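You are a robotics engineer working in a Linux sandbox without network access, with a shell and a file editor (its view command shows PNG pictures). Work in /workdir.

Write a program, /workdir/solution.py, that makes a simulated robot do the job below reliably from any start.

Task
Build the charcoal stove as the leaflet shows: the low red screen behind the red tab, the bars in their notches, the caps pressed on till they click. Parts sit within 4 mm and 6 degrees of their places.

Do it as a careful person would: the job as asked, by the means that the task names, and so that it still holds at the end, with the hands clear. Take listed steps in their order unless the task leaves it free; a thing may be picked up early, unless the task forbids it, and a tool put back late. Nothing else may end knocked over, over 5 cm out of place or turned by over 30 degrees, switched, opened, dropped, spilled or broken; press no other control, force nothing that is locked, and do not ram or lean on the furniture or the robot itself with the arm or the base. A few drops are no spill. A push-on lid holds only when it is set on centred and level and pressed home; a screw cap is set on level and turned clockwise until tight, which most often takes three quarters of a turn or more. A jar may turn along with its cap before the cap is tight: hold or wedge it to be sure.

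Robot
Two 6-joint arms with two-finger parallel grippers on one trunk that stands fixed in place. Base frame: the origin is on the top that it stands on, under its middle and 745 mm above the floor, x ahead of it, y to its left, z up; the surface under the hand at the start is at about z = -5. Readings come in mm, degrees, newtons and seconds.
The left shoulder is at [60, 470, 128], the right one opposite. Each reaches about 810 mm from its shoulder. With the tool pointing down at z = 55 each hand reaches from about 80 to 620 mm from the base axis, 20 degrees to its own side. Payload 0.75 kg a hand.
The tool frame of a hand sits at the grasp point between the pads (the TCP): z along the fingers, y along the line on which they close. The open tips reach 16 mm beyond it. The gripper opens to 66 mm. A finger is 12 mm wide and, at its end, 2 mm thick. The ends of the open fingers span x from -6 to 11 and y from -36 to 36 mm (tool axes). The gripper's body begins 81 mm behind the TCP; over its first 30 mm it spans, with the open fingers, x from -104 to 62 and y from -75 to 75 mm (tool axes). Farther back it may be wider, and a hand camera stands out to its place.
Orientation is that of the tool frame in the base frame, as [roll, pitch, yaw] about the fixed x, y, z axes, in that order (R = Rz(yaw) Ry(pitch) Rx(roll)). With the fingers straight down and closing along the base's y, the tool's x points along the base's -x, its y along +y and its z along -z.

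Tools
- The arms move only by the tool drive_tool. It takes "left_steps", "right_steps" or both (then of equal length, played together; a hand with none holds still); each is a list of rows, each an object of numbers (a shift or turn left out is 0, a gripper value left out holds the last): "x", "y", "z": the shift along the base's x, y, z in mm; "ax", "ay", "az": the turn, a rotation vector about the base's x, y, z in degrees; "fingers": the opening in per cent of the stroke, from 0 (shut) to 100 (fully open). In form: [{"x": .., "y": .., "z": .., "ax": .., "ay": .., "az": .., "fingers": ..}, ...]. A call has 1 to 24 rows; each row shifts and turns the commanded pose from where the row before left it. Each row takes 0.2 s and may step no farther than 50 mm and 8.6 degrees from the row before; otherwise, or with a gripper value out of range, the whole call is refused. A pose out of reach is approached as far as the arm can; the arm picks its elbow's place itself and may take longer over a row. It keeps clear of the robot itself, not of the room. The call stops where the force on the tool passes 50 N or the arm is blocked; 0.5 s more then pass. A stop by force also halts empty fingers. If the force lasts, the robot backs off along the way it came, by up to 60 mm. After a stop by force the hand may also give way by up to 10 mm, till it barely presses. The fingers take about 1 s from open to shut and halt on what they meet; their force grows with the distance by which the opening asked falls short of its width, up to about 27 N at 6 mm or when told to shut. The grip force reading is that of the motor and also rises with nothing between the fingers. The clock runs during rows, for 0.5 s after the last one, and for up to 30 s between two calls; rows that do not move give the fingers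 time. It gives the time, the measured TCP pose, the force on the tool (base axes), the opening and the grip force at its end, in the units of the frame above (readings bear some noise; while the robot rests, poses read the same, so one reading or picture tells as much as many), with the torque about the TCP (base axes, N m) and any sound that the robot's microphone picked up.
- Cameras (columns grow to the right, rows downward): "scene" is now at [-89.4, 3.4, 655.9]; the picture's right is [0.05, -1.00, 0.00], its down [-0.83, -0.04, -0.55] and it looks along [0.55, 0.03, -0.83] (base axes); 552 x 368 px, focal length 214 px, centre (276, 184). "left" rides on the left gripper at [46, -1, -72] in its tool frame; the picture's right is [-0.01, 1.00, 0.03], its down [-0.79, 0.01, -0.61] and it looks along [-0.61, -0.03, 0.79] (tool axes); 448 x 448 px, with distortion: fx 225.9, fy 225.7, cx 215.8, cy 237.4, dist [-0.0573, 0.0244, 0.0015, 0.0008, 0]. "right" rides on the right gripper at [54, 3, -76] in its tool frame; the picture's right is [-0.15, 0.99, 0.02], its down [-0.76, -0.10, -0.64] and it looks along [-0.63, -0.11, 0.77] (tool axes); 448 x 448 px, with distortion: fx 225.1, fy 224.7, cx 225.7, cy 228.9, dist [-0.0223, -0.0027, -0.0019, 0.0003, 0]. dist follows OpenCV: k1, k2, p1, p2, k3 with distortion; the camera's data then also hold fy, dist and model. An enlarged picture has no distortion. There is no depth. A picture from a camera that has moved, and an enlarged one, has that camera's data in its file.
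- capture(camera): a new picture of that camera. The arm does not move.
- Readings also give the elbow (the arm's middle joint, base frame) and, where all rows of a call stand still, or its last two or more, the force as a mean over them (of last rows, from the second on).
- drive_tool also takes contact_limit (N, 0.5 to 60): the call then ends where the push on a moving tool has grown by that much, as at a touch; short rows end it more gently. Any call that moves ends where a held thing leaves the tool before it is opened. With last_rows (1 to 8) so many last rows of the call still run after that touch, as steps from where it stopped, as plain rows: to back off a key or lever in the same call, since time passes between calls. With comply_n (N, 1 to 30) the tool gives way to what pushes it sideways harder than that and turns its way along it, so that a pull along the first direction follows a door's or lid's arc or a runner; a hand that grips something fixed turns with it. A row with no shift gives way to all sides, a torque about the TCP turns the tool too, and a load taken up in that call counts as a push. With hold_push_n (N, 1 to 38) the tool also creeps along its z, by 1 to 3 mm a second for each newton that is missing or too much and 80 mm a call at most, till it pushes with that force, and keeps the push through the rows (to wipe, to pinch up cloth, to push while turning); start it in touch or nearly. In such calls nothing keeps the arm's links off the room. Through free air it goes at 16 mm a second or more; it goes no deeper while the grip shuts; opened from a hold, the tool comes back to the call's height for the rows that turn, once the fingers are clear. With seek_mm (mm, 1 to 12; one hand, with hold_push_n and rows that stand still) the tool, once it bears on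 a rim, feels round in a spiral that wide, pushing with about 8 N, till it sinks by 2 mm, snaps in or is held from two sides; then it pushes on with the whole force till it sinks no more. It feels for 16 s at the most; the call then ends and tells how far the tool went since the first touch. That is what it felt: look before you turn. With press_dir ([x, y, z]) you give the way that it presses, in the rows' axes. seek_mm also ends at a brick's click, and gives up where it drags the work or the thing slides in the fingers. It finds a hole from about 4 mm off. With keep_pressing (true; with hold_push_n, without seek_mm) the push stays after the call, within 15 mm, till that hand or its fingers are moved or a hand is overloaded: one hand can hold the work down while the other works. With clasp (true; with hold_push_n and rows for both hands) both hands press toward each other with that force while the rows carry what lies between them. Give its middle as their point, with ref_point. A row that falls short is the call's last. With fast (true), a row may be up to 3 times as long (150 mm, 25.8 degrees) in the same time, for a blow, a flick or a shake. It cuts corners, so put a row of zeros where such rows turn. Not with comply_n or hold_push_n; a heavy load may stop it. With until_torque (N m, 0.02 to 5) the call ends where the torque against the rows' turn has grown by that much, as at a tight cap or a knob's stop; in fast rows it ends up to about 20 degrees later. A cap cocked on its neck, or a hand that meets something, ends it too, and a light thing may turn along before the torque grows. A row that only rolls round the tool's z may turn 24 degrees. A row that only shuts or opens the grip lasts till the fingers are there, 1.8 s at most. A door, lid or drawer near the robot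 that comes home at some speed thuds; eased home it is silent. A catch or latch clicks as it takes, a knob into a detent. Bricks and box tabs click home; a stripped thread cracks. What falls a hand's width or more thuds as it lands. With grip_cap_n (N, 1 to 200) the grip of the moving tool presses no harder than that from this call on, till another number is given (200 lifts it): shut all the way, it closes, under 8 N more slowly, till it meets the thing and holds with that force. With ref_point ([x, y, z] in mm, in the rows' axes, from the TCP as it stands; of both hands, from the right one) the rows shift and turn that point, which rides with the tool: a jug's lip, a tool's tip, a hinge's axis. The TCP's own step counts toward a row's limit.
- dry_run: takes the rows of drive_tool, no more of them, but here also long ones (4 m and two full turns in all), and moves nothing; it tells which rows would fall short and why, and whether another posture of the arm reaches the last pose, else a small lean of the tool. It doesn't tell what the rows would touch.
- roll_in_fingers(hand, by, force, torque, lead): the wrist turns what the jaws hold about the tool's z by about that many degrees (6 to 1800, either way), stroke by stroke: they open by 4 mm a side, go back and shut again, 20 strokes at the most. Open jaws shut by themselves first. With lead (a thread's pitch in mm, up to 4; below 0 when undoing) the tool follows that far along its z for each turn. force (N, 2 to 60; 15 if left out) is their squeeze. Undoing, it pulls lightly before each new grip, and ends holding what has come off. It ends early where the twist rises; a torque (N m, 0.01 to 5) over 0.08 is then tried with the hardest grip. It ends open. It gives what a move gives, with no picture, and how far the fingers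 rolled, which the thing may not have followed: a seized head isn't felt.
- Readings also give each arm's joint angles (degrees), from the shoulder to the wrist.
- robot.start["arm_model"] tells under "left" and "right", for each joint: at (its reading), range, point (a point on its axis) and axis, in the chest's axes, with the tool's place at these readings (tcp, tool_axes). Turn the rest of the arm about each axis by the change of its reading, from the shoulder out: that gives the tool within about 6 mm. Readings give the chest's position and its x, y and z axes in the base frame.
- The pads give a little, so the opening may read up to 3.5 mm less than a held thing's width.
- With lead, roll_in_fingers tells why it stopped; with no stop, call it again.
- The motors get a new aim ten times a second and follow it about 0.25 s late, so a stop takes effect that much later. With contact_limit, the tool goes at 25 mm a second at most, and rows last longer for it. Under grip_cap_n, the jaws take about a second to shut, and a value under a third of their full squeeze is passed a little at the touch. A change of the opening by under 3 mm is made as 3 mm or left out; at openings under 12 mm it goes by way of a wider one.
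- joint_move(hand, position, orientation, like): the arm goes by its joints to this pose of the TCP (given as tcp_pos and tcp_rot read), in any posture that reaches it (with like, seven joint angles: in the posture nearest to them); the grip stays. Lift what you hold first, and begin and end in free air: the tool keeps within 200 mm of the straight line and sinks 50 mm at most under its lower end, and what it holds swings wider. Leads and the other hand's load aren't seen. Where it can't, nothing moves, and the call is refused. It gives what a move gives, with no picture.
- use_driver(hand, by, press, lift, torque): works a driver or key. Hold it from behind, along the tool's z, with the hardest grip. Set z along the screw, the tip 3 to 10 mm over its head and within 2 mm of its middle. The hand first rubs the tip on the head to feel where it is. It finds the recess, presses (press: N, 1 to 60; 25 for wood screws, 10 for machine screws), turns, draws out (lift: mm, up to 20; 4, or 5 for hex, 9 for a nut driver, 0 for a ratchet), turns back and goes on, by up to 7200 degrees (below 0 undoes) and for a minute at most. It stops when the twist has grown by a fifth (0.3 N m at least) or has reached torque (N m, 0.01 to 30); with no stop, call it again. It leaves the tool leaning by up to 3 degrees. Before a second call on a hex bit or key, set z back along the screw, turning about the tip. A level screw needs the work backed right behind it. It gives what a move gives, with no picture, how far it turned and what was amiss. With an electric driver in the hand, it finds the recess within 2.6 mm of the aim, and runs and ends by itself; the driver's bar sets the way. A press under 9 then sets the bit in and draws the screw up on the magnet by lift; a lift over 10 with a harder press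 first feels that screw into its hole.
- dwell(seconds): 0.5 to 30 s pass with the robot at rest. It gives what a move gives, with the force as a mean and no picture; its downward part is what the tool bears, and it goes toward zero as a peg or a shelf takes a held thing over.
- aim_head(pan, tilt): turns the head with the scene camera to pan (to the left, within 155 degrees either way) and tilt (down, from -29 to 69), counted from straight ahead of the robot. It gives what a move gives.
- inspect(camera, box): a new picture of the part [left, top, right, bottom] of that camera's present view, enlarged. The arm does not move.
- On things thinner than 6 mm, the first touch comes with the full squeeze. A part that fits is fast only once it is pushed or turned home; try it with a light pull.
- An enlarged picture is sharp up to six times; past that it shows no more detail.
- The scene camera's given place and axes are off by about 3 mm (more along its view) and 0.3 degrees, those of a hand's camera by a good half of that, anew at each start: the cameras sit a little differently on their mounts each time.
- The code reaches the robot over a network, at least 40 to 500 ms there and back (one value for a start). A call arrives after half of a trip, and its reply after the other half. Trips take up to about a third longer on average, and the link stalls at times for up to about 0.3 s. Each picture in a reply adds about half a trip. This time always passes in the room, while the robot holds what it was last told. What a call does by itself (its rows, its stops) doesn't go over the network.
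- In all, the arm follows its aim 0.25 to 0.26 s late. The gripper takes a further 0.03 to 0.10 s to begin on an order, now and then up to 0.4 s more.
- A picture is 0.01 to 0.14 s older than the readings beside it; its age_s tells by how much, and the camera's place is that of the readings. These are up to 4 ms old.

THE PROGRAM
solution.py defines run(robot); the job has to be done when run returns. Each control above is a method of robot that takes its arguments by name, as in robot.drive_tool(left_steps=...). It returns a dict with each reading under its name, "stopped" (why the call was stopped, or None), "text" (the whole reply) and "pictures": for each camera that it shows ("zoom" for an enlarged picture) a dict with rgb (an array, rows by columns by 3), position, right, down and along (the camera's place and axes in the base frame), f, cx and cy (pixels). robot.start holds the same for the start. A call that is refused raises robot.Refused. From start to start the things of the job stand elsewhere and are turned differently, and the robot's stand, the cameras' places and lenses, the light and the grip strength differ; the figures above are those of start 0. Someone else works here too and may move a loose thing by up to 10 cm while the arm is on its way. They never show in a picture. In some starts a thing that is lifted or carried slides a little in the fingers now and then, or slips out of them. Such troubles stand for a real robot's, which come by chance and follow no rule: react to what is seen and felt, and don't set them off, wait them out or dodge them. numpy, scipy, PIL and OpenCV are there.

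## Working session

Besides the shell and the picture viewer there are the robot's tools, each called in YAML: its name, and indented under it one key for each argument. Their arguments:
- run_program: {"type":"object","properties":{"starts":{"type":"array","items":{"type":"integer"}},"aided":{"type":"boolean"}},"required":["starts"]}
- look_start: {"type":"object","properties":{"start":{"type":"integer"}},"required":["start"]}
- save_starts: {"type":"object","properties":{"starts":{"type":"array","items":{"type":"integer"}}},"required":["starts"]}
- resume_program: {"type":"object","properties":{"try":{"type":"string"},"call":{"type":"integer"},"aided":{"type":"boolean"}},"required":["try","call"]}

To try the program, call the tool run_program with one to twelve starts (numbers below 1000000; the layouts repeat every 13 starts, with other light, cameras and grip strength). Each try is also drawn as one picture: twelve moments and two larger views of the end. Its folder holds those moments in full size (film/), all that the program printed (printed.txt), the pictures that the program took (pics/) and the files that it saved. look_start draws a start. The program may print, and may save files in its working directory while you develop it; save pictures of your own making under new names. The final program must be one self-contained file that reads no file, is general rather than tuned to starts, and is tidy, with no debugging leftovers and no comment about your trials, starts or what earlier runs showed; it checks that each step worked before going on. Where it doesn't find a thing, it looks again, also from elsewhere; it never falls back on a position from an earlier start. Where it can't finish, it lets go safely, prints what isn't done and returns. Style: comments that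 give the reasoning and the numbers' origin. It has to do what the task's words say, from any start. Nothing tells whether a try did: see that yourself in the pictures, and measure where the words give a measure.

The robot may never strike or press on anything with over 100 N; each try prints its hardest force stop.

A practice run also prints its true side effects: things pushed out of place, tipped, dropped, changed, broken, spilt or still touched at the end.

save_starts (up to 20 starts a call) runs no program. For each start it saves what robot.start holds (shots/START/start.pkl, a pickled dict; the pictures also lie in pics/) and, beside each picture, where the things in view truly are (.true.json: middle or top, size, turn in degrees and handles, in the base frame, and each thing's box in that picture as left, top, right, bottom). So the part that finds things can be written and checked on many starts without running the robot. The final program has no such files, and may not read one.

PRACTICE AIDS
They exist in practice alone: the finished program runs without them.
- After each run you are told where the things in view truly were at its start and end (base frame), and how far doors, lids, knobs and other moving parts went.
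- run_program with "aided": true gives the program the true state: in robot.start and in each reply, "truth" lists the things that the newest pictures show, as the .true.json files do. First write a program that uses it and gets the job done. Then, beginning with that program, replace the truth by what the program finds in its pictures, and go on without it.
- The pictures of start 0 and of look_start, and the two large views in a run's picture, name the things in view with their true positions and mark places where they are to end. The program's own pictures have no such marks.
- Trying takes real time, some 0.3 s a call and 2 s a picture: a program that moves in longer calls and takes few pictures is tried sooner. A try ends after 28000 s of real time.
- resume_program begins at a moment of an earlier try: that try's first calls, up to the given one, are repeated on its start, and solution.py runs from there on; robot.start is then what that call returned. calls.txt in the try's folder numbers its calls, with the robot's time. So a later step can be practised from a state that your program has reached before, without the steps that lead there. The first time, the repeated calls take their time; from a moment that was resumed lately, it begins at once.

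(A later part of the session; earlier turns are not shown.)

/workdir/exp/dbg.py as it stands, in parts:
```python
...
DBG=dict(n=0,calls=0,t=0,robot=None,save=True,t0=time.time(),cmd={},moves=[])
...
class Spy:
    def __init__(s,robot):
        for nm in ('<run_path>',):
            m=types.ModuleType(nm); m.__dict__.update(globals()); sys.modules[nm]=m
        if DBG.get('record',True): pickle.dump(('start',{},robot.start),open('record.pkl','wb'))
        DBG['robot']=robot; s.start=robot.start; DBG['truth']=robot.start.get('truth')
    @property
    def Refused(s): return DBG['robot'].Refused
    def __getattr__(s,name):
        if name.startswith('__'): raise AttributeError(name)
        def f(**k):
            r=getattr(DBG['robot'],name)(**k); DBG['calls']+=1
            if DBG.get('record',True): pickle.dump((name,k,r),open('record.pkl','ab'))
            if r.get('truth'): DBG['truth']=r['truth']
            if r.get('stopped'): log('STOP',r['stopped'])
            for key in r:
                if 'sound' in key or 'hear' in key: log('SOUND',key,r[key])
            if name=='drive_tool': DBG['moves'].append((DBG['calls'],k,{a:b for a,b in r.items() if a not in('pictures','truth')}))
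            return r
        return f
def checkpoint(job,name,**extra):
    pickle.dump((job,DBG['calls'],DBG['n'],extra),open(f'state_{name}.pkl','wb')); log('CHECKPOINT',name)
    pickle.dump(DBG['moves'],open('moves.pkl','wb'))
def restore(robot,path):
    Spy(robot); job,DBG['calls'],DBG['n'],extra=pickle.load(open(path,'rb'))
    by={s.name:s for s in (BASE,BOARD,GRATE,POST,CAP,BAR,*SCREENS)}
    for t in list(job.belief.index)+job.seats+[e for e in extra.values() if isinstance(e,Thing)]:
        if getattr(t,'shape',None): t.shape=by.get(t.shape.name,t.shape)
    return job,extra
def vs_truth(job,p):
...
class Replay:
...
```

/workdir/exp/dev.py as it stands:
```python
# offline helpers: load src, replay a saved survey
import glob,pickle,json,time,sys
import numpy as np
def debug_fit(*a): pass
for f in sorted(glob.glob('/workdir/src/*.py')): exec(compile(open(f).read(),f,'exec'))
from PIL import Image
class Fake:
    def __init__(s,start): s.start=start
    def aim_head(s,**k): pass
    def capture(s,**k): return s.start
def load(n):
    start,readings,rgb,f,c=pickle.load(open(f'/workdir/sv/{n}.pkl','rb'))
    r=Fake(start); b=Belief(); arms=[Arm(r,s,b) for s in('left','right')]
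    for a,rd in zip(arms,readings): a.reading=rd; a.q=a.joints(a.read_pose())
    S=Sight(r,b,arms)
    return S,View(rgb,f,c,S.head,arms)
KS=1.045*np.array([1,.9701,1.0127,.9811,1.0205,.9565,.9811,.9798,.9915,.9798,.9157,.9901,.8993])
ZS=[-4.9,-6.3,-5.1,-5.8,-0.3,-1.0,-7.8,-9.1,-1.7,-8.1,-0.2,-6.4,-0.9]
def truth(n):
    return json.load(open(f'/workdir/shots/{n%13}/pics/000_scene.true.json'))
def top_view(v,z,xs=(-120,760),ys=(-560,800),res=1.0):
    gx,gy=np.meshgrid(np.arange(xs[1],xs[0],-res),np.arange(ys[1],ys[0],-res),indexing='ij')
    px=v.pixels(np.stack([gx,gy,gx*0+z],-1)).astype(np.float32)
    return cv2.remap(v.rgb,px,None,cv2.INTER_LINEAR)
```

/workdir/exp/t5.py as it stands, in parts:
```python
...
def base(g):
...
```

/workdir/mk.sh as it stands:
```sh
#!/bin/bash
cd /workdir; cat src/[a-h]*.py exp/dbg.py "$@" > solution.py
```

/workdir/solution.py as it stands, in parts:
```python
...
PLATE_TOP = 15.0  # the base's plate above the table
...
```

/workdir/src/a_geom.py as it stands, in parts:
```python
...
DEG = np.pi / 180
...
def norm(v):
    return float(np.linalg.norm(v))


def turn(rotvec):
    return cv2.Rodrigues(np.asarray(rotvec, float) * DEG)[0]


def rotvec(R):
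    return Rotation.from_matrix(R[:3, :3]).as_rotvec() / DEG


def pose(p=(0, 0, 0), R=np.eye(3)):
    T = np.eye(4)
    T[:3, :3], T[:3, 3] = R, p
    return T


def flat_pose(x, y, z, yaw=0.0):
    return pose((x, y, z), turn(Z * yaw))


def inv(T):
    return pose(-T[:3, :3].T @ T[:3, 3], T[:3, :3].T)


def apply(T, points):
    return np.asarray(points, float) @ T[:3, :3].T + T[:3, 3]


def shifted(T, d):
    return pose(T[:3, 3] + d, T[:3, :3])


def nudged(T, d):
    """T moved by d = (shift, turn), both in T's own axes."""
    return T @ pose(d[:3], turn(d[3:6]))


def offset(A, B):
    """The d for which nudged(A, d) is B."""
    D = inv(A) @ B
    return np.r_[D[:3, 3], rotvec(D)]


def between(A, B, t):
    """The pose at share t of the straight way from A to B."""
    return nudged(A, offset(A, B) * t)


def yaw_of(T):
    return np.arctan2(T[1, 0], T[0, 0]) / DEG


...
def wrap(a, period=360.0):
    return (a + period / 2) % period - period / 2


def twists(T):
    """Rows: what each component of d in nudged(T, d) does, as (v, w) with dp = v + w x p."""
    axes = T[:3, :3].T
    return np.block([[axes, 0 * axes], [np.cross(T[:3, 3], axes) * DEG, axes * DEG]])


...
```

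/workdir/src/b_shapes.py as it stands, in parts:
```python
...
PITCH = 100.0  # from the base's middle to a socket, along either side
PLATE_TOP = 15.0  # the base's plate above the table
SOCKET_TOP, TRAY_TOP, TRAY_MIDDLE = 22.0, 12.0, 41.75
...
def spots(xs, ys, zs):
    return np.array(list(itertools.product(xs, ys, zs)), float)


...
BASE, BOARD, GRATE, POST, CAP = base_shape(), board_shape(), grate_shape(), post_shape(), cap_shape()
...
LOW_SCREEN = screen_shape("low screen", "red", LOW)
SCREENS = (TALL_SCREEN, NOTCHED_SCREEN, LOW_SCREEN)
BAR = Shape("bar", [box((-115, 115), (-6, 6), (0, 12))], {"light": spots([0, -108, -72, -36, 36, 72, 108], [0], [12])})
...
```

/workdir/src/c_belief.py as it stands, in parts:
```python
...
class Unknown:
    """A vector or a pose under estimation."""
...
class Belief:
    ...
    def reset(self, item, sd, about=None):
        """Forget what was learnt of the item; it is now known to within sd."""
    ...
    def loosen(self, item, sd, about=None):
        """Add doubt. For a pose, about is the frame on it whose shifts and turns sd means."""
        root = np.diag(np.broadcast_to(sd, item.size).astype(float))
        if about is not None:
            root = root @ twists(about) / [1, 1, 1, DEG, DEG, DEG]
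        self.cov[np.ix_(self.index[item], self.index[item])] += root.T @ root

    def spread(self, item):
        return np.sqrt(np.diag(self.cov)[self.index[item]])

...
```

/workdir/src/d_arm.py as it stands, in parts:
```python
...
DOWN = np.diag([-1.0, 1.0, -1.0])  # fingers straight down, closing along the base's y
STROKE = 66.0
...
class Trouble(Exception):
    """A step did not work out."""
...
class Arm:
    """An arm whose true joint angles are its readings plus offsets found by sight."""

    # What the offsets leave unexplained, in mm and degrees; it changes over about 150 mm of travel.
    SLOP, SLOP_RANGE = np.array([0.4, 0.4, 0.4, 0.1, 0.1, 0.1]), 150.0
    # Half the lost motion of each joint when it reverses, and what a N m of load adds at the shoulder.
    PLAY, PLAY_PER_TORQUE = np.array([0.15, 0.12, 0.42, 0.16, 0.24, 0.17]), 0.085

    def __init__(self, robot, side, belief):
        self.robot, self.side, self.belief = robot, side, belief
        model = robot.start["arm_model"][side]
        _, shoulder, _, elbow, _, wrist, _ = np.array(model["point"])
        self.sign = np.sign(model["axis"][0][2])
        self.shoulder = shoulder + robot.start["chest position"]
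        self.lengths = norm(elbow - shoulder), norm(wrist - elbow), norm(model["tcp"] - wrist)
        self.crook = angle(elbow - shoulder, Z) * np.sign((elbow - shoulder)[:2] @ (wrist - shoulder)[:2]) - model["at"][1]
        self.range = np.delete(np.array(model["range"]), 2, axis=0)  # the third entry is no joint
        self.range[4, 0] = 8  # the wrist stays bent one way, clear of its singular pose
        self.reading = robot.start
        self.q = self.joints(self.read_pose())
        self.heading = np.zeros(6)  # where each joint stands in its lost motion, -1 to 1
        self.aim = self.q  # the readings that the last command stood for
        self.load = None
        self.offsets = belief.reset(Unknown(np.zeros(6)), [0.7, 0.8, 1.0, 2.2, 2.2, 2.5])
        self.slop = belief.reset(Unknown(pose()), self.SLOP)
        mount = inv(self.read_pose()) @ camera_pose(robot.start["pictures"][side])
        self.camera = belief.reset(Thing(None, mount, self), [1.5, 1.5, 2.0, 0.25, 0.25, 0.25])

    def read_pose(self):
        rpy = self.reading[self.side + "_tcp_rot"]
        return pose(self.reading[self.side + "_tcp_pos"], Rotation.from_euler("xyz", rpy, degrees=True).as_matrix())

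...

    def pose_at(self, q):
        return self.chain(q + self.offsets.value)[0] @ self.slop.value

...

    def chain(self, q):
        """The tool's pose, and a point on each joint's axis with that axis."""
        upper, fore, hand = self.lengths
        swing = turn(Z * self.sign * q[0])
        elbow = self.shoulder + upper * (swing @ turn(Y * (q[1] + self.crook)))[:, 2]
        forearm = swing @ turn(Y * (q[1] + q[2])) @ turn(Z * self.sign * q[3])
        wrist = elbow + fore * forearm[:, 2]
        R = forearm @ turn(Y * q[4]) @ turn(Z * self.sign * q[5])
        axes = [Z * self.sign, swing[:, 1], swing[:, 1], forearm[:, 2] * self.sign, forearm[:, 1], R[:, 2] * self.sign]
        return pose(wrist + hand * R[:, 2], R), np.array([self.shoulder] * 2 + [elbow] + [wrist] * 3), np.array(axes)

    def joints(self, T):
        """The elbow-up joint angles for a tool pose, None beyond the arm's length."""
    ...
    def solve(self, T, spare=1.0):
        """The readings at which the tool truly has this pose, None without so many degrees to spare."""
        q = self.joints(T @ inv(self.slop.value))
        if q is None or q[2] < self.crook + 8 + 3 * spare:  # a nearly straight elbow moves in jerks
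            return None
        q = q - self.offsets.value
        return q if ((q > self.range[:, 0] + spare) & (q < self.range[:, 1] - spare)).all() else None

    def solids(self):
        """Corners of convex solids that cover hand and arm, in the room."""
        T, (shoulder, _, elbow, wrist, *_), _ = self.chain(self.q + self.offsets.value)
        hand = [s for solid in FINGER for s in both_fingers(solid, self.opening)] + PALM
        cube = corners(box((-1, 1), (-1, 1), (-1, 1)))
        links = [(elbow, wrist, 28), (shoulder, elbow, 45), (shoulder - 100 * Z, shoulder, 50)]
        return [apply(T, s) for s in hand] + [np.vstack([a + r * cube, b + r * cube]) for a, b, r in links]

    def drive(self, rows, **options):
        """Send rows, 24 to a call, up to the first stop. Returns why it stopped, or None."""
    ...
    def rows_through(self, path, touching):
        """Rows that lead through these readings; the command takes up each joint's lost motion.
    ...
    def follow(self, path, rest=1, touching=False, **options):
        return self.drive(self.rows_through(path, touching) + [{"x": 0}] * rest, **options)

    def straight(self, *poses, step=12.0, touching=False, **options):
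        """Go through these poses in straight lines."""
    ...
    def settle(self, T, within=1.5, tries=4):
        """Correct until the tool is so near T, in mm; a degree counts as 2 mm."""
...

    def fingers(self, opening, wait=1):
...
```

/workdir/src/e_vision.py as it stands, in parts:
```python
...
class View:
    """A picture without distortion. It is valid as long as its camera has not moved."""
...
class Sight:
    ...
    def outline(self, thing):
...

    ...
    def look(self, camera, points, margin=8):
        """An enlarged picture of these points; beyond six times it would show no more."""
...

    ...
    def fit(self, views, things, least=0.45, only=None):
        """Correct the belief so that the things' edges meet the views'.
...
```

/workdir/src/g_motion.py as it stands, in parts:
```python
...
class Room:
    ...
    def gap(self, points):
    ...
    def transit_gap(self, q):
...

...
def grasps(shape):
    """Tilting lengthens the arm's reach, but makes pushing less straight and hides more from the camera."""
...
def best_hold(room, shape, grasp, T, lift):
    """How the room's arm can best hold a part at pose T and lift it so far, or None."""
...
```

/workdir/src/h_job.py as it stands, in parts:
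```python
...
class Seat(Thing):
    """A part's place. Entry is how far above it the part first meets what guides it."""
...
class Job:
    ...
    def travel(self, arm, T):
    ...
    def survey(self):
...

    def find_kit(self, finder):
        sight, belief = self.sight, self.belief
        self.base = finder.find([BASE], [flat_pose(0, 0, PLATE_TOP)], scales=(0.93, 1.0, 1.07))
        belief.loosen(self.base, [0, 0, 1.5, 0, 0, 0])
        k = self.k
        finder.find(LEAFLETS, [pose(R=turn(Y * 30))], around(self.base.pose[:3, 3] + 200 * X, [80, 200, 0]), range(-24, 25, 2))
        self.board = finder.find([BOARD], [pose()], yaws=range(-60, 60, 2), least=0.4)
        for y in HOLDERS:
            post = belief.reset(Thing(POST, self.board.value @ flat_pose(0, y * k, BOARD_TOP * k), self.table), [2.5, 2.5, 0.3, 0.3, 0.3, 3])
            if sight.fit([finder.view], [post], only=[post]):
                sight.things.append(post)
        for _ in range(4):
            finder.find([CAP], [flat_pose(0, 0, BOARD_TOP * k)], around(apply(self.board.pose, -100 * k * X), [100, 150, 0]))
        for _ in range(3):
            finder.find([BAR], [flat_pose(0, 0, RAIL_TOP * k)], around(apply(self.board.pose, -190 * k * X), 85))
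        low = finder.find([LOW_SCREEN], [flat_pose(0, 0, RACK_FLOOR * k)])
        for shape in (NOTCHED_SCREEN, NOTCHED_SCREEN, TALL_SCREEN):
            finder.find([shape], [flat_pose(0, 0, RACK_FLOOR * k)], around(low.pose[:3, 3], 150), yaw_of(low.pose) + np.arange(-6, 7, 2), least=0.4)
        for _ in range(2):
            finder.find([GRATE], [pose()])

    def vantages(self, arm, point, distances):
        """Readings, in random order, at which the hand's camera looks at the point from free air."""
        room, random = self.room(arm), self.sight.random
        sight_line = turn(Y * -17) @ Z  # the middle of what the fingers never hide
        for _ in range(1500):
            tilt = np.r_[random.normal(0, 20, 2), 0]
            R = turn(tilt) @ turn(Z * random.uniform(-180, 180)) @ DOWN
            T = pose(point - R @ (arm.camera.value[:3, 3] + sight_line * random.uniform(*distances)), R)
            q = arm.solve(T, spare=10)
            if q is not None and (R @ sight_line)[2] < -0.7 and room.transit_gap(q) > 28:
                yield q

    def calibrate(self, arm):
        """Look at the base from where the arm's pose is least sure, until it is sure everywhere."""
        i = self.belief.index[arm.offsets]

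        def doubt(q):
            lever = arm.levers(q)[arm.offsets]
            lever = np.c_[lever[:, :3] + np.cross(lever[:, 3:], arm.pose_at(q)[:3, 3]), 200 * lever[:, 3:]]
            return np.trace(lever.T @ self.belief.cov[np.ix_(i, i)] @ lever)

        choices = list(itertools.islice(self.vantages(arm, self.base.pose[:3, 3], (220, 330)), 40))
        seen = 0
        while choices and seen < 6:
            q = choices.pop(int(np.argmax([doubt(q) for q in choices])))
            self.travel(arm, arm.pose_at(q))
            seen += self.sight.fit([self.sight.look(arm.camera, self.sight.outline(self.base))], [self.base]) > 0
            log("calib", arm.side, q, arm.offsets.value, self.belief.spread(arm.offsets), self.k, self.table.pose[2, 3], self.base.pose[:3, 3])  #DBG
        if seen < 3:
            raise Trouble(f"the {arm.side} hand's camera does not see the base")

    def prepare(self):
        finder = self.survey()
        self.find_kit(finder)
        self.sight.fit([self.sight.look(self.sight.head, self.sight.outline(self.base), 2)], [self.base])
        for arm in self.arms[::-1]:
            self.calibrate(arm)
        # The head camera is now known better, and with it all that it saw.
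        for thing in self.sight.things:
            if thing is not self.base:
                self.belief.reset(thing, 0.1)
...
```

```bash
cd /workdir && cat > exp/t10.py <<'EOF'
exec(open('/workdir/exp/dev.py').read()); exec(open('/workdir/exp/dbg.py').read()); os.chdir('/tmp/rp'); DBG['save']=False
def log(*a): pass
R=Replay('/workdir/runs/010_start0/record.pkl')
job,_=restore(R,'/workdir/runs/010_start0/state_prep.pkl'); S=job.sight; b=job.belief
V=pickle.load(open('/workdir/runs/012_start0/views.pkl','rb'))
tr=truth(0)['things']; k=1.045
job.table.value=flat_pose(0,0,-4.9); b.reset(job.table,0); b.reset(S.scale,.002)
used=[]
for t in S.things:
    if t.shape in(GRATE,BAR,CAP):
        l=min((x for x in tr if x['name'].endswith(t.shape.name)),key=lambda x:norm(t.pose[:2,3]-x['centre'][:2]))
        if norm(t.pose[:2,3]-l['centre'][:2])<20:
            t.value=flat_pose(*l['centre'][:2],{GRATE:0,BAR:18,CAP:10}[t.shape]*k,yaw_of(t.pose)); b.reset(t,[.3,.3,.3,0,0,.5]); used.append(t); continue
    t.value=shifted(t.value,[8,-2,0])
    if t.shape is BASE: t.value=flat_pose(*t.value[:3,3],yaw_of(t.value)); b.reset(t,[5,5,5,0,0,.5]); used.append(t)
for a in job.arms: b.reset(a.offsets,0); b.reset(a.camera,0)
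for ps in range(2):
    out=[]
    for side,rd,hd,rgb,f,c in V:
        for a,r in zip(job.arms,rd): a.reading=r; a.q=a.joints(a.read_pose())
        a=job.arms[side=='right']; a.slop.value=inv(a.chain(a.q+a.offsets.value)[0])@shifted(a.chain(a.q+a.offsets.value)[0],[4,0,0]); b.reset(a.slop,[4,4,4,.7,.7,.7])
        v=View(rgb,f,c,a.camera,job.arms); q=S.fit([v],used,.5)
        if q: out.append((side,a.q,hd,a.camera.pose,b.cov[np.ix_(b.index[a.slop],b.index[a.slop])].copy()))
        if ps==1: print(side[0],round(q,2),a.q.round(0),(a.pose[:3,3]-a.chain(a.q+a.offsets.value)[0][:3,3]).round(1),rotvec(a.pose[:3,:3]@a.chain(a.q+a.offsets.value)[0][:3,:3].T),b.spread(a.slop)[[0,3]])
    print(job.base.pose[:3,3],yaw_of(job.base.pose),b.spread(job.base),S.k)
pickle.dump(out,open('/workdir/exp/poses0.pkl','wb'))
EOF
python3 exp/t10.py
```

```text
[351.33  84.58  13.81] -1.9223307009761224 [0.15 0.15 0.15 0.   0.   0.03] 1.0427696836346865
l 0.92 [ 42.  26.  64.  21.  90. 108.] [ 4.3 -3.9  0.4] [ 0.33 -0.58  0.08] [0.24 0.07]
l 0.81 [  14.    6.   85.   -4.   79. -153.] [ 6.2 -2.5  0.7] [-0.03 -0.07  0.06] [0.44 0.13]
l 0.83 [  6. -11. 115.  20.  86. -12.] [ 4.9 -4.   1.5] [ 0.09 -0.76  0.11] [0.31 0.08]
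l 0.81 [ -23.    5.  110.   19.   85. -138.] [ 5.4 -3.1  1.3] [-0.22 -0.39  0.12] [0.25 0.08]
l 0.89 [ 66.   6. 102. -24.  59. -42.] [ 5.  -2.4 -0.6] [-0.17 -0.42 -0.15] [0.21 0.07]
l 0.81 [ -9.  -1. 103.  24.  76. -30.] [ 6.3 -3.6  2.1] [-0.2  -0.61  0.17] [0.46 0.15]
l 0.89 [ 55. -55. 140.  -9.  67. 100.] [ 5.7 -4.2  0.1] [ 0.18 -0.75  0.07] [0.35 0.05]
l 0.83 [   1.   25.   80.   -0.  107. -133.] [ 4.3 -1.9  2.1] [-0.04 -0.34  0.11] [0.3 0.1]
l 0.95 [ 51.  -5. 116.  11.  38. 129.] [ 6.2 -3.6  0.6] [ 0.09 -0.49  0.06] [0.25 0.05]
l 0.89 [21. -4. 99. -3. 76. 57.] [ 7.1 -3.   1.7] [-0.04 -0.38  0.05] [0.76 0.12]
l 0.84 [  5. -31. 120.  15.  86. -51.] [ 4.5 -2.9  0.4] [-0.34 -0.78  0.09] [0.32 0.08]
l 0.91 [ 21.  -4. 109.  -6.  86. 117.] [ 6.5 -2.   0.9] [ 0.24 -0.43 -0.04] [0.35 0.14]
l 0.91 [ 77.  39.  61. -37.  98. -82.] [ 5.6 -0.6 -0.6] [ 0.07 -0.48  0.03] [0.23 0.04]
l 0.88 [ 37.  21.  81. -23.  91.  93.] [ 5.9 -2.4  1.3] [ 0.25 -0.62 -0.12] [0.44 0.17]
l 0.86 [  63.  -31.  128.  -25.   70. -139.] [ 5.9 -2.4  0.2] [ 0.21 -0.43  0.03] [0.49 0.1 ]
l 0.88 [  2. -17. 122.  -2.  76. -78.] [ 5.4 -2.2  0.9] [-0.32 -0.6   0.03] [0.29 0.11]
l 0.95 [ 63.  23.  76. -10.  81.  81.] [ 4.7 -3.4 -0.7] [ 0.24 -0.93 -0.01] [0.21 0.08]
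l 0.89 [  33.   17.   73.  -25.   93. -130.] [ 5.2 -2.3  0.2] [ 0.18 -0.17 -0.02] [0.57 0.17]
l 0.86 [ 15.  -1. 110.  14.  84. -27.] [ 4.5 -3.4  1.3] [-0.06 -0.74  0.15] [0.24 0.09]
l 0.86 [ 30. -20. 115. -18.  91. -46.] [ 5.9 -2.9  0.4] [-0.03 -0.34  0.02] [0.42 0.15]
l 0.9 [ 75.  -5. 101. -17.  69.  88.] [ 4. -4. -1.] [ 0.12 -0.82  0.  ] [0.28 0.09]
l 0.76 [-19.  18.  72.  34.  95. 153.] [ 6.5 -3.3  2.8] [ 0.01 -0.28 -0.05] [0.57 0.05]
l 0.89 [ 24. -19. 130.  14.  60.  75.] [ 6.5 -3.6  1. ] [ 0.27 -0.65  0.09] [0.24 0.09]
l 0.81 [  21.   25.   71.  -14.  112. -148.] [ 4.5 -0.7  1.4] [ 0.05 -0.24  0.07] [0.41 0.13]
l 0.94 [ 70.  29.  56. -25. 101. -70.] [ 4.  -1.7 -0.6] [-0.04 -0.48  0.01] [0.33 0.06]
l 0.9 [ 28. -14. 126. -24.  48.  21.] [ 5.8 -2.7  1.8] [-0.29 -1.   -0.17] [0.77 0.35]
l 0.9 [ 11. -11. 124.  24.  69.  84.] [ 6.3 -3.3  1.1] [ 0.17 -0.51  0.09] [0.22 0.08]
l 0.9 [ -2.  -9. 120.   3.  74. -94.] [ 5.1 -2.1  1.2] [-0.33 -0.58  0.08] [0.26 0.09]
r 0.88 [ 57.  33.  52.   5.  79. -65.] [ 4.8 -1.6  0.7] [ 0.07 -0.21 -0.03] [0.24 0.08]
r 0.96 [ 13. -11. 119.  21.  80.  25.] [ 4.5 -2.1  1. ] [-0.07  0.08  0.01] [1.03 0.25]
r 0.88 [101. -24. 132. -51.  73. -70.] [ 4.4 -1.5  0. ] [-0.16 -0.16 -0.06] [0.34 0.07]
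r 0.85 [ 50. -43. 135.  -2.  67. 135.] [ 3.3 -1.5  0.4] [-0.25 -0.3  -0.08] [0.8  0.16]
r 0.93 [  91.  -13.  112.  -36.   84. -137.] [ 3.8 -2.   0.2] [-0.1  -0.27 -0.06] [0.75 0.2 ]
r 0.86 [ 65. -13.  98. -12.  96. -70.] [ 4.5 -1.5  0.3] [-0.1   0.12 -0.11] [0.99 0.1 ]
r 0.89 [ 46.   2.  93.   9. 104. -32.] [ 3.3 -2.   0.8] [ 0.07 -0.23 -0.02] [0.4  0.16]
r 0.96 [106. -17. 128. -23.  74. 125.] [ 4.3 -0.9  1.5] [-0.13  0.12 -0.21] [0.31 0.23]
r 0.89 [ 74.  23.  75. -20.  63.  33.] [ 6.  -1.6  0.3] [ 0.02 -0.23 -0.  ] [0.22 0.06]
r 0.85 [-13. -27. 130.  31.  86. -34.] [ 2.9 -2.2  0.6] [ 0.11 -0.28 -0.17] [0.43 0.09]
r 0.88 [ 45.  -3.  90.  -0.  91. -38.] [ 4.1 -2.1  0.8] [ 0.03 -0.07 -0.07] [0.26 0.09]
r 0.83 [ 48. -40. 125.  -6.  83. -22.] [ 3.5 -1.8  0.2] [ 0.03 -0.11 -0.08] [0.24 0.1 ]
r 0.9 [  27.   -2.  103.   13.   81. -124.] [ 3.2 -2.2  1.6] [ 0.12 -0.3  -0.06] [0.4  0.08]
r 0.88 [ 53.   4.  90.   5. 102.  55.] [ 4.2 -2.5  0.5] [ 0.04 -0.12 -0.06] [0.65 0.17]
r 0.94 [ 71. -39. 139.  -3.  62.  47.] [ 4.5 -1.8  0.7] [0.21 0.14 0.03] [0.27 0.11]
r 0.96 [ 91. -15. 107.  -7.  89. 135.] [ 4.2 -2.4  1.3] [ 0.15  0.02 -0.04] [0.96 0.23]
r 0.93 [ 68.  21.  71.  -4.  64. 107.] [ 5.6 -2.3 -0.4] [ 0.13 -0.25  0.01] [0.26 0.07]
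r 0.93 [ 51.   5.  85.  -4. 103.  87.] [ 3.  -1.4  0.9] [-0.38 -0.36 -0.09] [1.13 0.23]
r 0.89 [ 60. -26. 119.  -5.  67.  66.] [ 5.  -2.3  0.5] [ 0.01 -0.01 -0.03] [0.48 0.1 ]
r 0.89 [ 94. -14. 120. -30.  94.  11.] [ 4.4 -1.9  0.7] [-0.05  0.03 -0.12] [0.36 0.13]
r 0.94 [ 53.   7.  76.  -1. 108.  67.] [ 4.7 -2.2  0.5] [-0.09 -0.02 -0.07] [1.13 0.28]
r 0.98 [  34.   -2.  105.   15.   86. -153.] [ 3.1 -2.3  0.9] [ 0.1  -0.26  0.  ] [0.32 0.11]
r 0.84 [ 73. -14. 106. -10.  92. -60.] [ 4.1 -1.4  0.2] [-0.1  -0.14 -0.05] [0.67 0.12]
r 0.98 [ 57.  -9. 113.  10.  85. -99.] [ 2.8 -1.2  0.9] [-0.06 -0.46 -0.  ] [0.53 0.2 ]
r 0.94 [67. 28. 50. -2. 85. 87.] [ 5.5 -1.9  0.1] [ 0.03 -0.34 -0.08] [0.36 0.07]
r 0.98 [  8.  11.  88.  26. 102. 116.] [ 3.2 -2.8  2. ] [ 0.08 -0.34 -0.08] [0.8  0.15]
r 0.9 [  60.    9.   75.  -12.   93. -146.] [ 3.9 -2.2  0.8] [-0.09 -0.15 -0.11] [0.61 0.18]
r 0.97 [ 33.   1.  97.   6. 102.  12.] [ 3.  -1.9  1.1] [-0.03 -0.27 -0.06] [0.61 0.22]
[351.25  84.73  13.72] -1.912835614496067 [0.13 0.13 0.13 0.   0.   0.02] 1.0427761599362417
```

```bash
cd /workdir && cat > exp/t11.py <<'EOF'
exec(open('/workdir/exp/dev.py').read())
np.set_printoptions(precision=2,suppress=True,linewidth=200)
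from scipy.optimize import least_squares
S,_=load(0); D=pickle.load(open('/workdir/exp/poses0.pkl','rb'))
G=dict(off=6,mount=6,shift=3,tilt=2,gear=6,links=2,flex=3,back=6,sin=12)
for a in S.arms:
    d=[x for x in D if x[0]==a.side]; L0=a.lengths; M0=a.camera.value
    def model(P,q,hd):
        a.lengths=(L0[0]+P['links'][0],L0[1]+P['links'][1],L0[2])
        T,pts,ax=a.chain(q); com=(pts[3]+T[:3,3]*.5)/1.5
        tau=np.array([np.cross(com-pts[i],-Z)@ax[i] for i in range(6)])/500
        qq=q+P['off']+P['gear']*(q-[40,0,100,0,85,0])/100+tau*[0,P['flex'][0],P['flex'][1],P['flex'][2],P['flex'][2],0]+P['back']*hd+P['sin'][:6]*np.sin(q*DEG)+P['sin'][6:]*np.cos(q*DEG)
        B=pose(a.shoulder+P['shift'],turn([*P['tilt'],0]))@pose(-a.shoulder)
        return nudged(B@a.chain(qq)[0]@M0,P['mount'])
    for use in (['off','mount'],['off','mount','shift'],['off','mount','shift','tilt'],['off','mount','tilt'],['off','mount','gear'],['off','mount','links'],['off','mount','flex'],['off','mount','back'],['off','mount','shift','tilt','links','flex']):
        def unpack(x):
            P={g:np.zeros(n) for g,n in G.items()}; i=0
            for g in use: P[g]=x[i:i+G[g]]; i+=G[g]
            return P
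        def res(x,raw=False):
            P=unpack(x); r=[]
            for _,q,hd,C,cov in d:
                e=offset(model(P,q,hd)@inv(M0),C@inv(M0))
                r.append(e if raw else np.linalg.solve(np.linalg.cholesky(cov+np.diag([.2,.2,.2,.04,.04,.04])**2),e))
            return np.array(r) if raw else np.r_[np.ravel(r),x/10,P['mount']/[2,2,2,.3,.3,.3]]
        s=least_squares(res,np.zeros(sum(G[g] for g in use)),diff_step=None,x_scale=1.,jac='3-point'); P=unpack(s.x)
        print(a.side[0],f"chi2 {2*s.cost:.0f}",np.sqrt((res(s.x,1)**2).mean(0)),' '.join(f"{g}{P[g]}" for g in use))
EOF
python3 exp/t11.py
```

```text
l chi2 3946 [1.75 1.88 1.68 0.2  0.35 0.24] off[-0.1   0.67 -0.55 -1.11  1.15  1.28] mount[ 0.34 -0.76  1.21 -0.14  0.14  0.1 ]
l chi2 981 [1.1  0.74 0.76 0.25 0.35 0.1 ] off[ 0.18  0.14  0.76 -1.15  0.61  1.52] mount[ 0.42 -0.53  0.19 -0.16  0.07  0.05] shift[ 5.83 -1.57  2.8 ]
l chi2 92 [0.47 0.38 0.46 0.09 0.14 0.05] off[ 0.23  0.5   0.79 -1.03  0.58  1.58] mount[ 0.41 -0.48  0.14 -0.12  0.05  0.03] shift[ 5.49 -1.21  1.7 ] tilt[ 0.04 -0.73]
l chi2 2309 [1.94 1.82 1.44 0.27 0.24 0.21] off[-0.04  1.28 -0.28 -1.01  0.92  1.38] mount[ 0.43 -0.78  1.34 -0.08  0.11  0.08] tilt[-0.06 -1.03]
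l chi2 1855 [1.09 1.01 1.45 0.23 0.22 0.21] off[-0.05  1.01  0.06 -1.18  0.33  1.42] mount[ 0.12  1.91 -2.59 -0.22  0.1   0.08] gear[-0.85 -1.05 -0.48  1.86  0.36 -0.08]
l chi2 3284 [1.59 1.77 1.32 0.21 0.37 0.19] off[-0.11  0.3   0.02 -1.08  1.05  1.26] mount[ 0.36 -1.53  2.55 -0.13  0.13  0.1 ] links[2.86 2.44]
l chi2 2339 [1.5  1.53 1.31 0.2  0.23 0.14] off[-0.01  1.03 -3.6  -1.18  0.77  1.38] mount[ 0.33  0.43 -0.35 -0.2   0.12  0.09] flex[-0.25  5.67 -7.89]
l chi2 3311 [1.58 1.36 1.59 0.19 0.32 0.27] off[-0.05  0.76 -0.45 -1.13  1.    1.32] mount[ 0.36 -0.36  0.42 -0.18  0.14  0.1 ] back[-0.14 -0.05 -0.02  0.12 -0.06 -0.02]
l chi2 88 [0.46 0.38 0.45 0.09 0.13 0.05] off[ 0.22  0.51  0.77 -1.03  0.58  1.57] mount[ 0.4  -0.24 -0.24 -0.13  0.06  0.04] shift[ 5.51 -1.29  1.39] tilt[ 0.07 -0.7 ] links[-0.19 -0.11] flex[-0.03  0.   -0.59]
r chi2 631 [1.02 0.88 0.66 0.16 0.19 0.06] off[-0.74  0.2  -0.35  1.13  1.   -4.88] mount[ 0.73 -1.14  1.96 -0.01  0.26  0.2 ]
r chi2 139 [0.55 0.47 0.5  0.14 0.18 0.06] off[-0.37  0.18 -0.12  1.22  0.86 -4.53] mount[ 0.89 -1.5   2.17 -0.03  0.26  0.19] shift[ 2.85 -1.28  1.47]
r chi2 117 [0.5  0.4  0.51 0.13 0.16 0.05] off[-0.36  0.27 -0.11  1.24  0.84 -4.52] mount[ 0.87 -1.42  2.17 -0.02  0.27  0.2 ] shift[ 2.79 -1.36  1.31] tilt[ 0.04 -0.14]
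r chi2 584 [1.1  0.91 0.69 0.18 0.22 0.05] off[-0.73  0.37 -0.27  1.15  0.93 -4.86] mount[ 0.7  -1.    1.91  0.01  0.27  0.2 ] tilt[ 0.12 -0.2 ]
r chi2 533 [1.03 0.83 0.65 0.16 0.21 0.05] off[-0.74  0.24 -0.27  1.14  0.92 -4.87] mount[ 0.63 -0.75  1.57 -0.01  0.27  0.21] gear[0.05 0.27 0.28 0.46 0.16 0.03]
r chi2 577 [1.01 0.85 0.61 0.16 0.19 0.05] off[-0.73  0.21 -0.25  1.13  0.91 -4.88] mount[ 0.67 -1.37  2.23 -0.01  0.26  0.2 ] links[ 0.99 -0.08]
r chi2 544 [1.02 0.84 0.63 0.16 0.21 0.05] off[-0.74  0.24 -0.8   1.13  0.82 -4.87] mount[ 0.69 -0.55  1.34 -0.    0.26  0.2 ] flex[-0.04  1.06 -2.25]
r chi2 595 [1.   0.87 0.67 0.16 0.21 0.06] off[-0.73  0.22 -0.32  1.12  0.97 -4.87] mount[ 0.73 -1.01  1.76 -0.01  0.27  0.2 ] back[ 0.01 -0.    0.01  0.05  0.03  0.02]
r chi2 99 [0.5  0.4  0.42 0.13 0.16 0.05] off[-0.36  0.13 -0.31  1.24  0.85 -4.53] mount[ 0.85 -1.17  1.9  -0.02  0.27  0.2 ] shift[ 2.71 -1.48  0.26] tilt[-0.03 -0.09] links[0.65 0.2 ] flex[ 0.03  0.37 -0.93]
```

```bash
cd /workdir
cat > exp/t12.py <<'EOF'
exec(open('/workdir/exp/dev.py').read())
np.set_printoptions(precision=3,suppress=True,linewidth=200)
S,_=load(0); M=pickle.load(open('/workdir/runs/010_start0/moves.pkl','rb'))+pickle.load(open('/workdir/runs/012_start0/moves.pkl','rb'))
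for a in S.arms:
    a.reading=S.robot.start; C=a.read_pose(); E=[];Q=[];H=[];F=[]
    hd=np.zeros(6); qc=a.joints(C)
    for n,k,r in M:
        rows=k.get(a.side+'_steps')
        if not rows: continue
        for w in rows:
            C=pose(C[:3,3]+[w.get(c,0) for c in 'xyz'],turn([w.get(c,0) for c in('ax','ay','az')])@C[:3,:3])
            q2=a.joints(C)
            if q2 is not None: hd=np.where(abs(q2-qc)>.03,np.sign(q2-qc),hd); qc=q2
        a.reading=r
        if rows[-1]=={'x':0}:
            T=a.read_pose(); q=a.joints(T); E.append(qc-q); Q.append(q); H.append(hd); F.append(np.r_[T[:3,3]-C[:3,3],rotvec(T[:3,:3]@C[:3,:3].T)])
    E,Q,H,F=map(np.array,(E,Q,H,F)); print(a.side,len(E),F.mean(0),F.std(0))
    for j in range(6):
        A=[]
        for q,h in zip(Q,H):
            T,p,ax=a.chain(q); m=lambda c:np.cross(c,Z)@ax[j]/1000
            A.append([1,h[j],m(p[2]-p[1])*(j==1),m(p[3]-p[2])*(j in(1,2)),m(T[:3,3]-p[3])])
        A=np.array(A); x=np.linalg.lstsq(A,E[:,j],rcond=1e-4)[0]; print(j,x,E[:,j].std().round(2),(A@x-E[:,j]).std().round(2))
EOF
python3 exp/t12.py
```

```text
left 36 [0.319 0.507 0.789 0.536 0.977 0.021] [1.98  1.727 3.628 1.06  0.998 0.471]
0 [0.104 0.005 0.    0.    0.   ] 0.6 0.6
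1 [ 6.865  0.694  4.838 25.029 -0.394] 0.85 0.52
2 [ -6.607   0.356   0.    -26.95    2.828] 0.92 0.84
3 [-0.03  -0.04   0.     0.     9.481] 1.24 1.11
4 [-1.589  0.042  0.     0.    -3.265] 1.01 1.0
5 [0.167 0.404 0.    0.    0.   ] 1.41 1.35
right 36 [-1.8   -0.963 -2.633 -0.738  0.453 -0.137] [1.54  1.37  5.4   1.086 0.811 0.439]
0 [-0.129  0.008  0.     0.     0.   ] 0.59 0.59
1 [ 3.017  0.673  3.678 10.863  0.294] 0.93 0.6
2 [ -3.54    0.475   0.    -12.03   -1.157] 0.83 0.7
3 [-0.027  0.103  0.     0.     3.314] 0.87 0.84
4 [-0.672  0.539  0.     0.    -2.036] 0.99 0.86
5 [-0.149  0.051  0.     0.     0.   ] 0.77 0.77
```

```bash
cd /workdir && python3 - <<'EOF'
p='src/b_shapes.py'; s=open(p).read()
s=s.replace("PLATE_TOP = 15.0","PLATE_TOP = 18.0")
open(p,'w').write(s)
p='src/d_arm.py'; s=open(p).read()
s=s.replace("np.array([0.4, 0.4, 0.4, 0.1, 0.1, 0.1]), 150.0","np.array([0.3, 0.3, 0.3, 0.07, 0.07, 0.07]), 150.0")
s=s.replace("""        self.slop = belief""","""        self.stand = belief.reset(Unknown(pose(self.shoulder)), [3, 3, 3, 0.45, 0.45, 0.1])
        self.slop = belief""")
a=s.index('    def pose_at('); b=s.index('    def chain(')
s=s[:a]+'''    @property
    def footing(self):
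        """From where the arm is said to stand to where it stands."""
        return self.stand.value @ pose(-self.shoulder)

    def pose_at(self, q):
        return self.footing @ self.chain(q + self.offsets.value)[0] @ self.slop.value

    def levers(self, q=None):
        q = self.q if q is None else q
        _, points, axes = self.chain(q + self.offsets.value)
        return {self.offsets: np.c_[np.cross(apply(self.footing, points), axes), axes] * DEG,
                self.stand: twists(self.stand.value), self.slop: twists(self.pose_at(q))}

'''+s[b:]
s=s.replace("q = self.joints(T @ inv(self.slop.value))","q = self.joints(inv(self.footing) @ T @ inv(self.slop.value))")
s=s.replace("""        T, (shoulder, _, elbow, wrist, *_), _ = self.chain(self.q + self.offsets.value)
""","""        shoulder, _, elbow, wrist, *_ = apply(self.footing, self.chain(self.q + self.offsets.value)[1])
""").replace("[apply(T, s) for s in hand]","[apply(self.pose, s) for s in hand]")
s=s.replace("""        return self.drive(self.rows_through(path, touching) + [{"x": 0}] * rest, **options)
""","""        T0 = self.pose  #DBG
        stopped = self.drive(self.rows_through(path, touching) + [{"x": 0}] * rest, **options)
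        debug_move(self, T0, path, touching)  #DBG
        return stopped
""")
open(p,'w').write(s)

p='exp/dbg.py'; s=open(p).read()
s+='''def debug_move(arm,T0,path,touching):
    G=arm.pose_at(path[-1]); T=arm.pose
    log(f"      mv {arm.side[0]}{'T' if touching else ''} n={len(path)}",(G[:3,3]-T0[:3,3]).round(1),'err',(T[:3,3]-G[:3,3]).round(1),rotvec(T[:3,:3]@G[:3,:3].T).round(1),'F',np.round(arm.reading[arm.side+'_force']),'w',arm.opening)
'''
open(p,'w').write(s)

p='src/h_job.py'; s=open(p).read()
a=s.index('    def vantages('); b=s.index('        k = self.k\n        sides')
s=s[:a]+'''    def vantages(self, arm, point, distances):
        """Readings, in random order, at which the hand's camera looks at the point from free air."""
        room, random = self.room(arm), self.sight.random
        sight_line = turn(Y * -17) @ Z  # the middle of what the fingers never hide
        for _ in range(300):
            tilt = np.r_[random.normal(0, 20, 2), 0]
            R = turn(tilt) @ turn(Z * random.uniform(-180, 180)) @ DOWN
            T = pose(point - R @ (arm.camera.value[:3, 3] + sight_line * random.uniform(*distances)), R)
            q = arm.solve(T, spare=10)
            if q is not None and (R @ sight_line)[2] < -0.7 and room.transit_gap(q) > 28:
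                yield q

    def calibrate(self, arm, marks):
        """Look at known things, each time from where the arm's pose is least sure."""

        def doubt(q):
            levers = arm.levers(q)
            i = np.concatenate([self.belief.index[unknown] for unknown in levers])
            v, w = np.hsplit(np.vstack(list(levers.values())), 2)
            lever = np.c_[v + np.cross(w, arm.pose_at(q)[:3, 3]), 300 * w]
            return np.trace(lever.T @ self.belief.cov[np.ix_(i, i)] @ lever)

        choices = [(q, mark) for mark in marks for q in itertools.islice(self.vantages(arm, mark.pose[:3, 3], (220, 330)), 25)]
        seen = 0
        for _ in range(14):
            # The base comes first and often: its many edges are matched even while the arm is degrees off.
            among = [i for i, (_, mark) in enumerate(choices) if mark is self.base or seen in (2, 4, 5)]
            q, mark = choices.pop(max(among, key=lambda i: doubt(choices[i][0])))
            self.travel(arm, arm.pose_at(q))
            seen += self.sight.fit([self.sight.look(arm.camera, self.sight.outline(mark), 40)], marks, 0.6) > 0
            log("calib", arm.side, q.round(), arm.offsets.value, self.k, self.table.pose[2, 3], self.base.pose[:3, 3])  #DBG
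            if seen == 8:
                return
        raise Trouble(f"the {arm.side} hand's camera does not recognise the kit")

    def refit(self, view, thing, only=None):
        """Match a thing afresh, so that its pose hangs together with the camera's errors."""
        self.belief.reset(thing, [0, 0, 0, 2.5 if thing.shape in SCREENS else 0.05, 0.05, 0])
        self.belief.loosen(thing, [9, 9, 0.3, 0, 0, 1.5], about=pose(R=thing.pose[:3, :3].T))
        self.sight.fit([view], [thing], only=only)

    def prepare(self):
        finder = self.survey()
        self.find_kit(finder)
        marks = [thing for thing in self.sight.things if thing.shape in (BASE, GRATE, BAR)]
        for mark in marks[1:]:
            self.refit(finder.view, mark)
        self.sight.fit([self.sight.look(self.sight.head, self.sight.outline(self.base), 2)], [self.base])
        for arm in self.arms[::-1]:
            self.calibrate(arm, marks)
        for thing in self.sight.things:  # the head camera is now known better, and with it all that it saw
            if thing not in marks:
                self.refit(finder.view, thing, only=[thing])
'''+s[b:]
s=s.replace("        belief.loosen(self.base, [0, 0, 1.5, 0, 0, 0])\n","        belief.loosen(self.base, [6, 6, 0.3, 0, 0, 0])\n")
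s=s.rstrip('\n')+'''

    # ---- choosing part, hand and grasp

    def loose(self, shape):
        return [t for t in self.sight.things if t.shape is shape and all(seat.part is not t for seat in self.seats)]

    def holds(self, shape, T, lift, without=None):
        """The best hold on a part at T, for each arm and each of the shape's grasps."""
        rooms = {arm: self.room(arm, without) for arm in self.arms}
        found = {(arm, i): best_hold(rooms[arm], shape, grasp, T, lift)
                 for arm in self.arms for i, grasp in enumerate(grasps(shape))}
        return {key: hold for key, hold in found.items() if hold}

    def way_stations(self, shape):
        """Places where one arm can leave a part for the other."""
        if shape in SCREENS:  # a screen stands only in grooves
            return [Seat("way station", shape, seat.value, self.base, seat.entry)
                    for seat in self.seats if seat.shape is LOW_SCREEN]
        room = self.room(self.arms[0])
        places = [flat_pose(*p, yaw_of(self.base.pose)) for p in spots(range(100, 300, 40), range(-160, 161, 40), [0])]
        places = [T for T in places if room.gap(apply(self.table.pose @ T, shape.skin * self.k)) > 35]
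        places.sort(key=lambda T: norm(T[:2, 3] - [170, 0]))
        return [Seat("way station", shape, T, self.table, 0.0) for T in places[:6]]

    def lift_for(self, part):
        """How far up a part has to go to come free of what holds it."""
        if part.parent is self.base:
            return max(seat.entry for seat in self.seats if seat.shape is part.shape) + 12
        return 30 if part.shape is POST or part.shape in SCREENS else 20

    def plan(self, seat):
        """The next move toward filling the seat: arm, part, hold on it, where it goes, hold there."""

        def leg(starts, ends):
            return min(((starts[key].cost + 1.5 * ends[key].cost + ends[key].grasp.cost, key)
                        for key in starts if key in ends), key=lambda option: option[0], default=(np.inf, None))

        ends = self.holds(seat.shape, seat.pose, seat.entry + 12)
        starts = {part: self.holds(part.shape, part.pose, self.lift_for(part), part) for part in self.loose(seat.shape)}
        options = [(*leg(holds, ends), part, seat, ends) for part, holds in starts.items()]
        detour = 3.0  # worth about as much as a grasp tilted by 40 degrees
        if min((option[0] for option in options), default=0) > detour:
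            for station in self.way_stations(seat.shape):
                middle = self.holds(seat.shape, station.pose, station.entry + 20)
                for part, holds in starts.items():
                    cost, key = leg(holds, middle)
                    options.append((cost / 2 + detour + leg(middle, ends)[0], key, part, station, middle))
        cost, key, part, goal, holds = min(options, key=lambda option: option[0], default=(np.inf,) * 5)
        if cost == np.inf:
            raise Trouble(f"no {seat.shape.name} is within reach")
        log("plan", seat.name, "->", goal.name, key[0].side, part.pose[:3, 3].round(), vars(holds[key].grasp), cost)  #DBG
        return key[0], part, starts[part][key], goal, holds[key]

    # ---- picking up

    def pick(self, arm, part, hold):
        sight, belief, width = self.sight, self.belief, hold.grasp.width * self.k
        self.travel(arm, part.pose @ hold.back)
        if arm.opening < STROKE - 5:
            arm.fingers(STROKE)
        belief.loosen(part, [2, 2, 0.3, 2 if part.shape in SCREENS else 0.2, 0.2, 4 if part.shape is POST else 1])
        before = part.pose  #DBG
        if not sight.fit([sight.look(arm.camera, sight.outline(part), 15)], [part], 0.5):
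            raise Trouble(f"the {part.shape.name} is not where it was")
        log("seen", offset(before, part.pose), belief.spread(part), vs_truth(self, part))  #DBG
        arm.fingers(width + hold.grasp.slack, wait=0)
        grip = part.pose @ hold.tool
        near = between(part.pose @ hold.back, grip, 14 / (hold.back - hold.tool)[2, 3])
        arm.settle(near, 2)
        arm.straight(grip, step=8)
        arm.settle(grip, 1.2)
        arm.fingers(0)
        log("grip", arm.opening, width, arm.reading[arm.side + "_grasp_force"], offset(grip, arm.pose))  #DBG
        if not max(width - 4.5, -1) < arm.opening < width + 2.5:
            raise Trouble(f"the fingers missed the {part.shape.name}")
        # The pads centre the part and square it with themselves.
        d = offset(grip, arm.pose) * [1, 0, 1, 0, 1, 0]
        lift = self.lift_for(part)
        part.value, part.parent, arm.load = inv(nudged(hold.tool, d)), arm, part
        belief.reset(part, [1.5, 1.2, 1.5, 1, 2, 1], about=inv(part.value) @ pose(10 * Z))
        arm.straight(shifted(arm.pose, Z * lift), step=8)

    # ---- putting in

    def goal(self, arm, seat, hold):
        """The tool's pose with its load in the seat, turned as the hold has it."""
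        part = arm.load
        spin = yaw_of(hold.tool @ part.value)
        return seat.pose @ flat_pose(0, 0, 0, spin - wrap(spin, 360 / part.shape.symmetry)) @ inv(part.value)


'''
open(p,'w').write(s)
EOF
cat > exp/e7.py <<'EOF'
def hover(job,seat):
    S=job.sight
    arm,part,h0,goal,h1=job.plan(seat)
    job.pick(arm,part,h0)
    job.travel(arm,shifted(job.goal(arm,goal,h1),Z*(goal.entry+14)))
    for cam in (arm.camera,S.head):
        v=S.look(cam,np.vstack([S.outline(part),S.outline(goal)]),10)
        S.fit([v],[job.base]); b=part.value; S.fit([v],[part]); log('inhand',offset(b,part.value),job.belief.spread(part),vs_truth(job,part))
    return arm,part,goal,h1
def run(robot):
    job=Job(Spy(robot)); tr=DBG['truth']
    job.prepare(); DBG['truth']=tr
    for t in job.sight.things: log(t.shape.name,t.pose[:3,3],vs_truth(job,t))
    checkpoint(job,'prep')
    for seat in job.seats[:2]:
        arm,part,goal,h1=hover(job,seat)
        G=job.goal(arm,goal,h1)
        arm.settle(shifted(G,Z*(goal.entry+3)),.8)
        arm.straight(shifted(G,Z*-1),step=4)
        log('down',offset(goal.pose,part.pose))
        arm.fingers(h1.grasp.width+h1.grasp.slack)
        part.value,part.parent,arm.load,seat.part=goal.value,job.base,None,part; job.belief.reset(part,[1,1,1,1,1,1])
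        arm.straight(goal.pose@h1.back)
        S=job.sight; S.fit([S.look(c,S.outline(part)) for c in (arm.camera,S.head)],[part]); log('placed',offset(goal.pose,part.pose))
    checkpoint(job,'grates')
EOF
./mk.sh exp/e7.py; python3 -c "import solution"
```

```text
(no output)
```

run_program:
  starts: [0]
  aided: true

```text
start 0: the program crashed; ended at 54 s after 24 calls; force stops 0; side effects: none; picture: runs/013_start0/film.png
truly, at the start (base frame, mm): coal grate middle [310.0, 311.0, 15.0], turned 82.0 degrees; coal grate middle [321.0, 451.0, 15.0], turned 56.0 degrees; low screen middle [478.0, 376.0, 34.0], turned 86.0 degrees; notched screen middle [516.0, 374.0, 57.0], turned -94.0 degrees; notched screen middle [600.0, 367.0, 57.0], turned -94.0 degrees; tall screen middle [558.0, 370.0, 57.0], turned -94.0 degrees; grooved post middle [388.0, -165.0, 72.0], turned 81.0 degrees; grooved post middle [377.0, -229.0, 72.0], turned 81.0 degrees; grooved post middle [367.0, -293.0, 72.0], turned 81.0 degrees; grooved post middle [357.0, -357.0, 72.0], turned -6.0 degrees; pot bar middle [127.0, -221.0, 20.0], turned 81.0 degrees; pot bar middle [170.0, -224.0, 20.0], turned 76.0 degrees; pot bar middle [225.0, -231.0, 20.0], turned 80.0 degrees; post cap middle [313.0, -172.0, 14.0], turned -133.0 degrees; post cap middle [295.0, -235.0, 14.0], turned -114.0 degrees; post cap middle [297.0, -282.0, 14.0], turned 138.0 degrees
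truly, at the end (base frame, mm): coal grate middle [310.0, 311.0, 15.0], turned 82.0 degrees; coal grate middle [321.0, 451.0, 15.0], turned 56.0 degrees; low screen middle [478.0, 376.0, 34.0], turned 86.0 degrees; notched screen middle [516.0, 374.0, 57.0], turned -94.0 degrees; notched screen middle [600.0, 367.0, 57.0], turned -94.0 degrees; tall screen middle [558.0, 370.0, 57.0], turned -94.0 degrees; grooved post middle [388.0, -165.0, 72.0], turned 81.0 degrees; grooved post middle [377.0, -229.0, 72.0], turned 81.0 degrees; grooved post middle [367.0, -293.0, 72.0], turned 81.0 degrees; grooved post middle [357.0, -357.0, 72.0], turned -6.0 degrees; pot bar middle [127.0, -221.0, 20.0], turned 81.0 degrees; pot bar middle [170.0, -224.0, 20.0], turned 76.0 degrees; pot bar middle [225.0, -231.0, 20.0], turned 80.0 degrees; post cap middle [313.0, -172.0, 14.0], turned -133.0 degrees; post cap middle [295.0, -235.0, 14.0], turned -114.0 degrees; post cap middle [297.0, -282.0, 14.0], turned 138.0 degrees
Traceback (most recent call last):
  File "solution.py", line 1375, in run
    job.prepare(); DBG['truth']=tr
    ~~~~~~~~~~~^^
  File "solution.py", line 1180, in prepare
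    self.calibrate(arm, marks)
    ~~~~~~~~~~~~~~^^^^^^^^^^^^
  File "solution.py", line 1159, in calibrate
    self.travel(arm, arm.pose_at(q))
    ~~~~~~~~~~~^^^^^^^^^^^^^^^^^^^^^
  File "solution.py", line 1099, in travel
    stopped = arm.follow(self.room(arm).route(goal))
                         ~~~~~~~~~~~~~~~~~~~~^^^^^^
  File "solution.py", line 993, in route
    raise Trouble(f"the {arm.side} hand finds no clear way")
<run_path>.Trouble: the right hand finds no clear way
```

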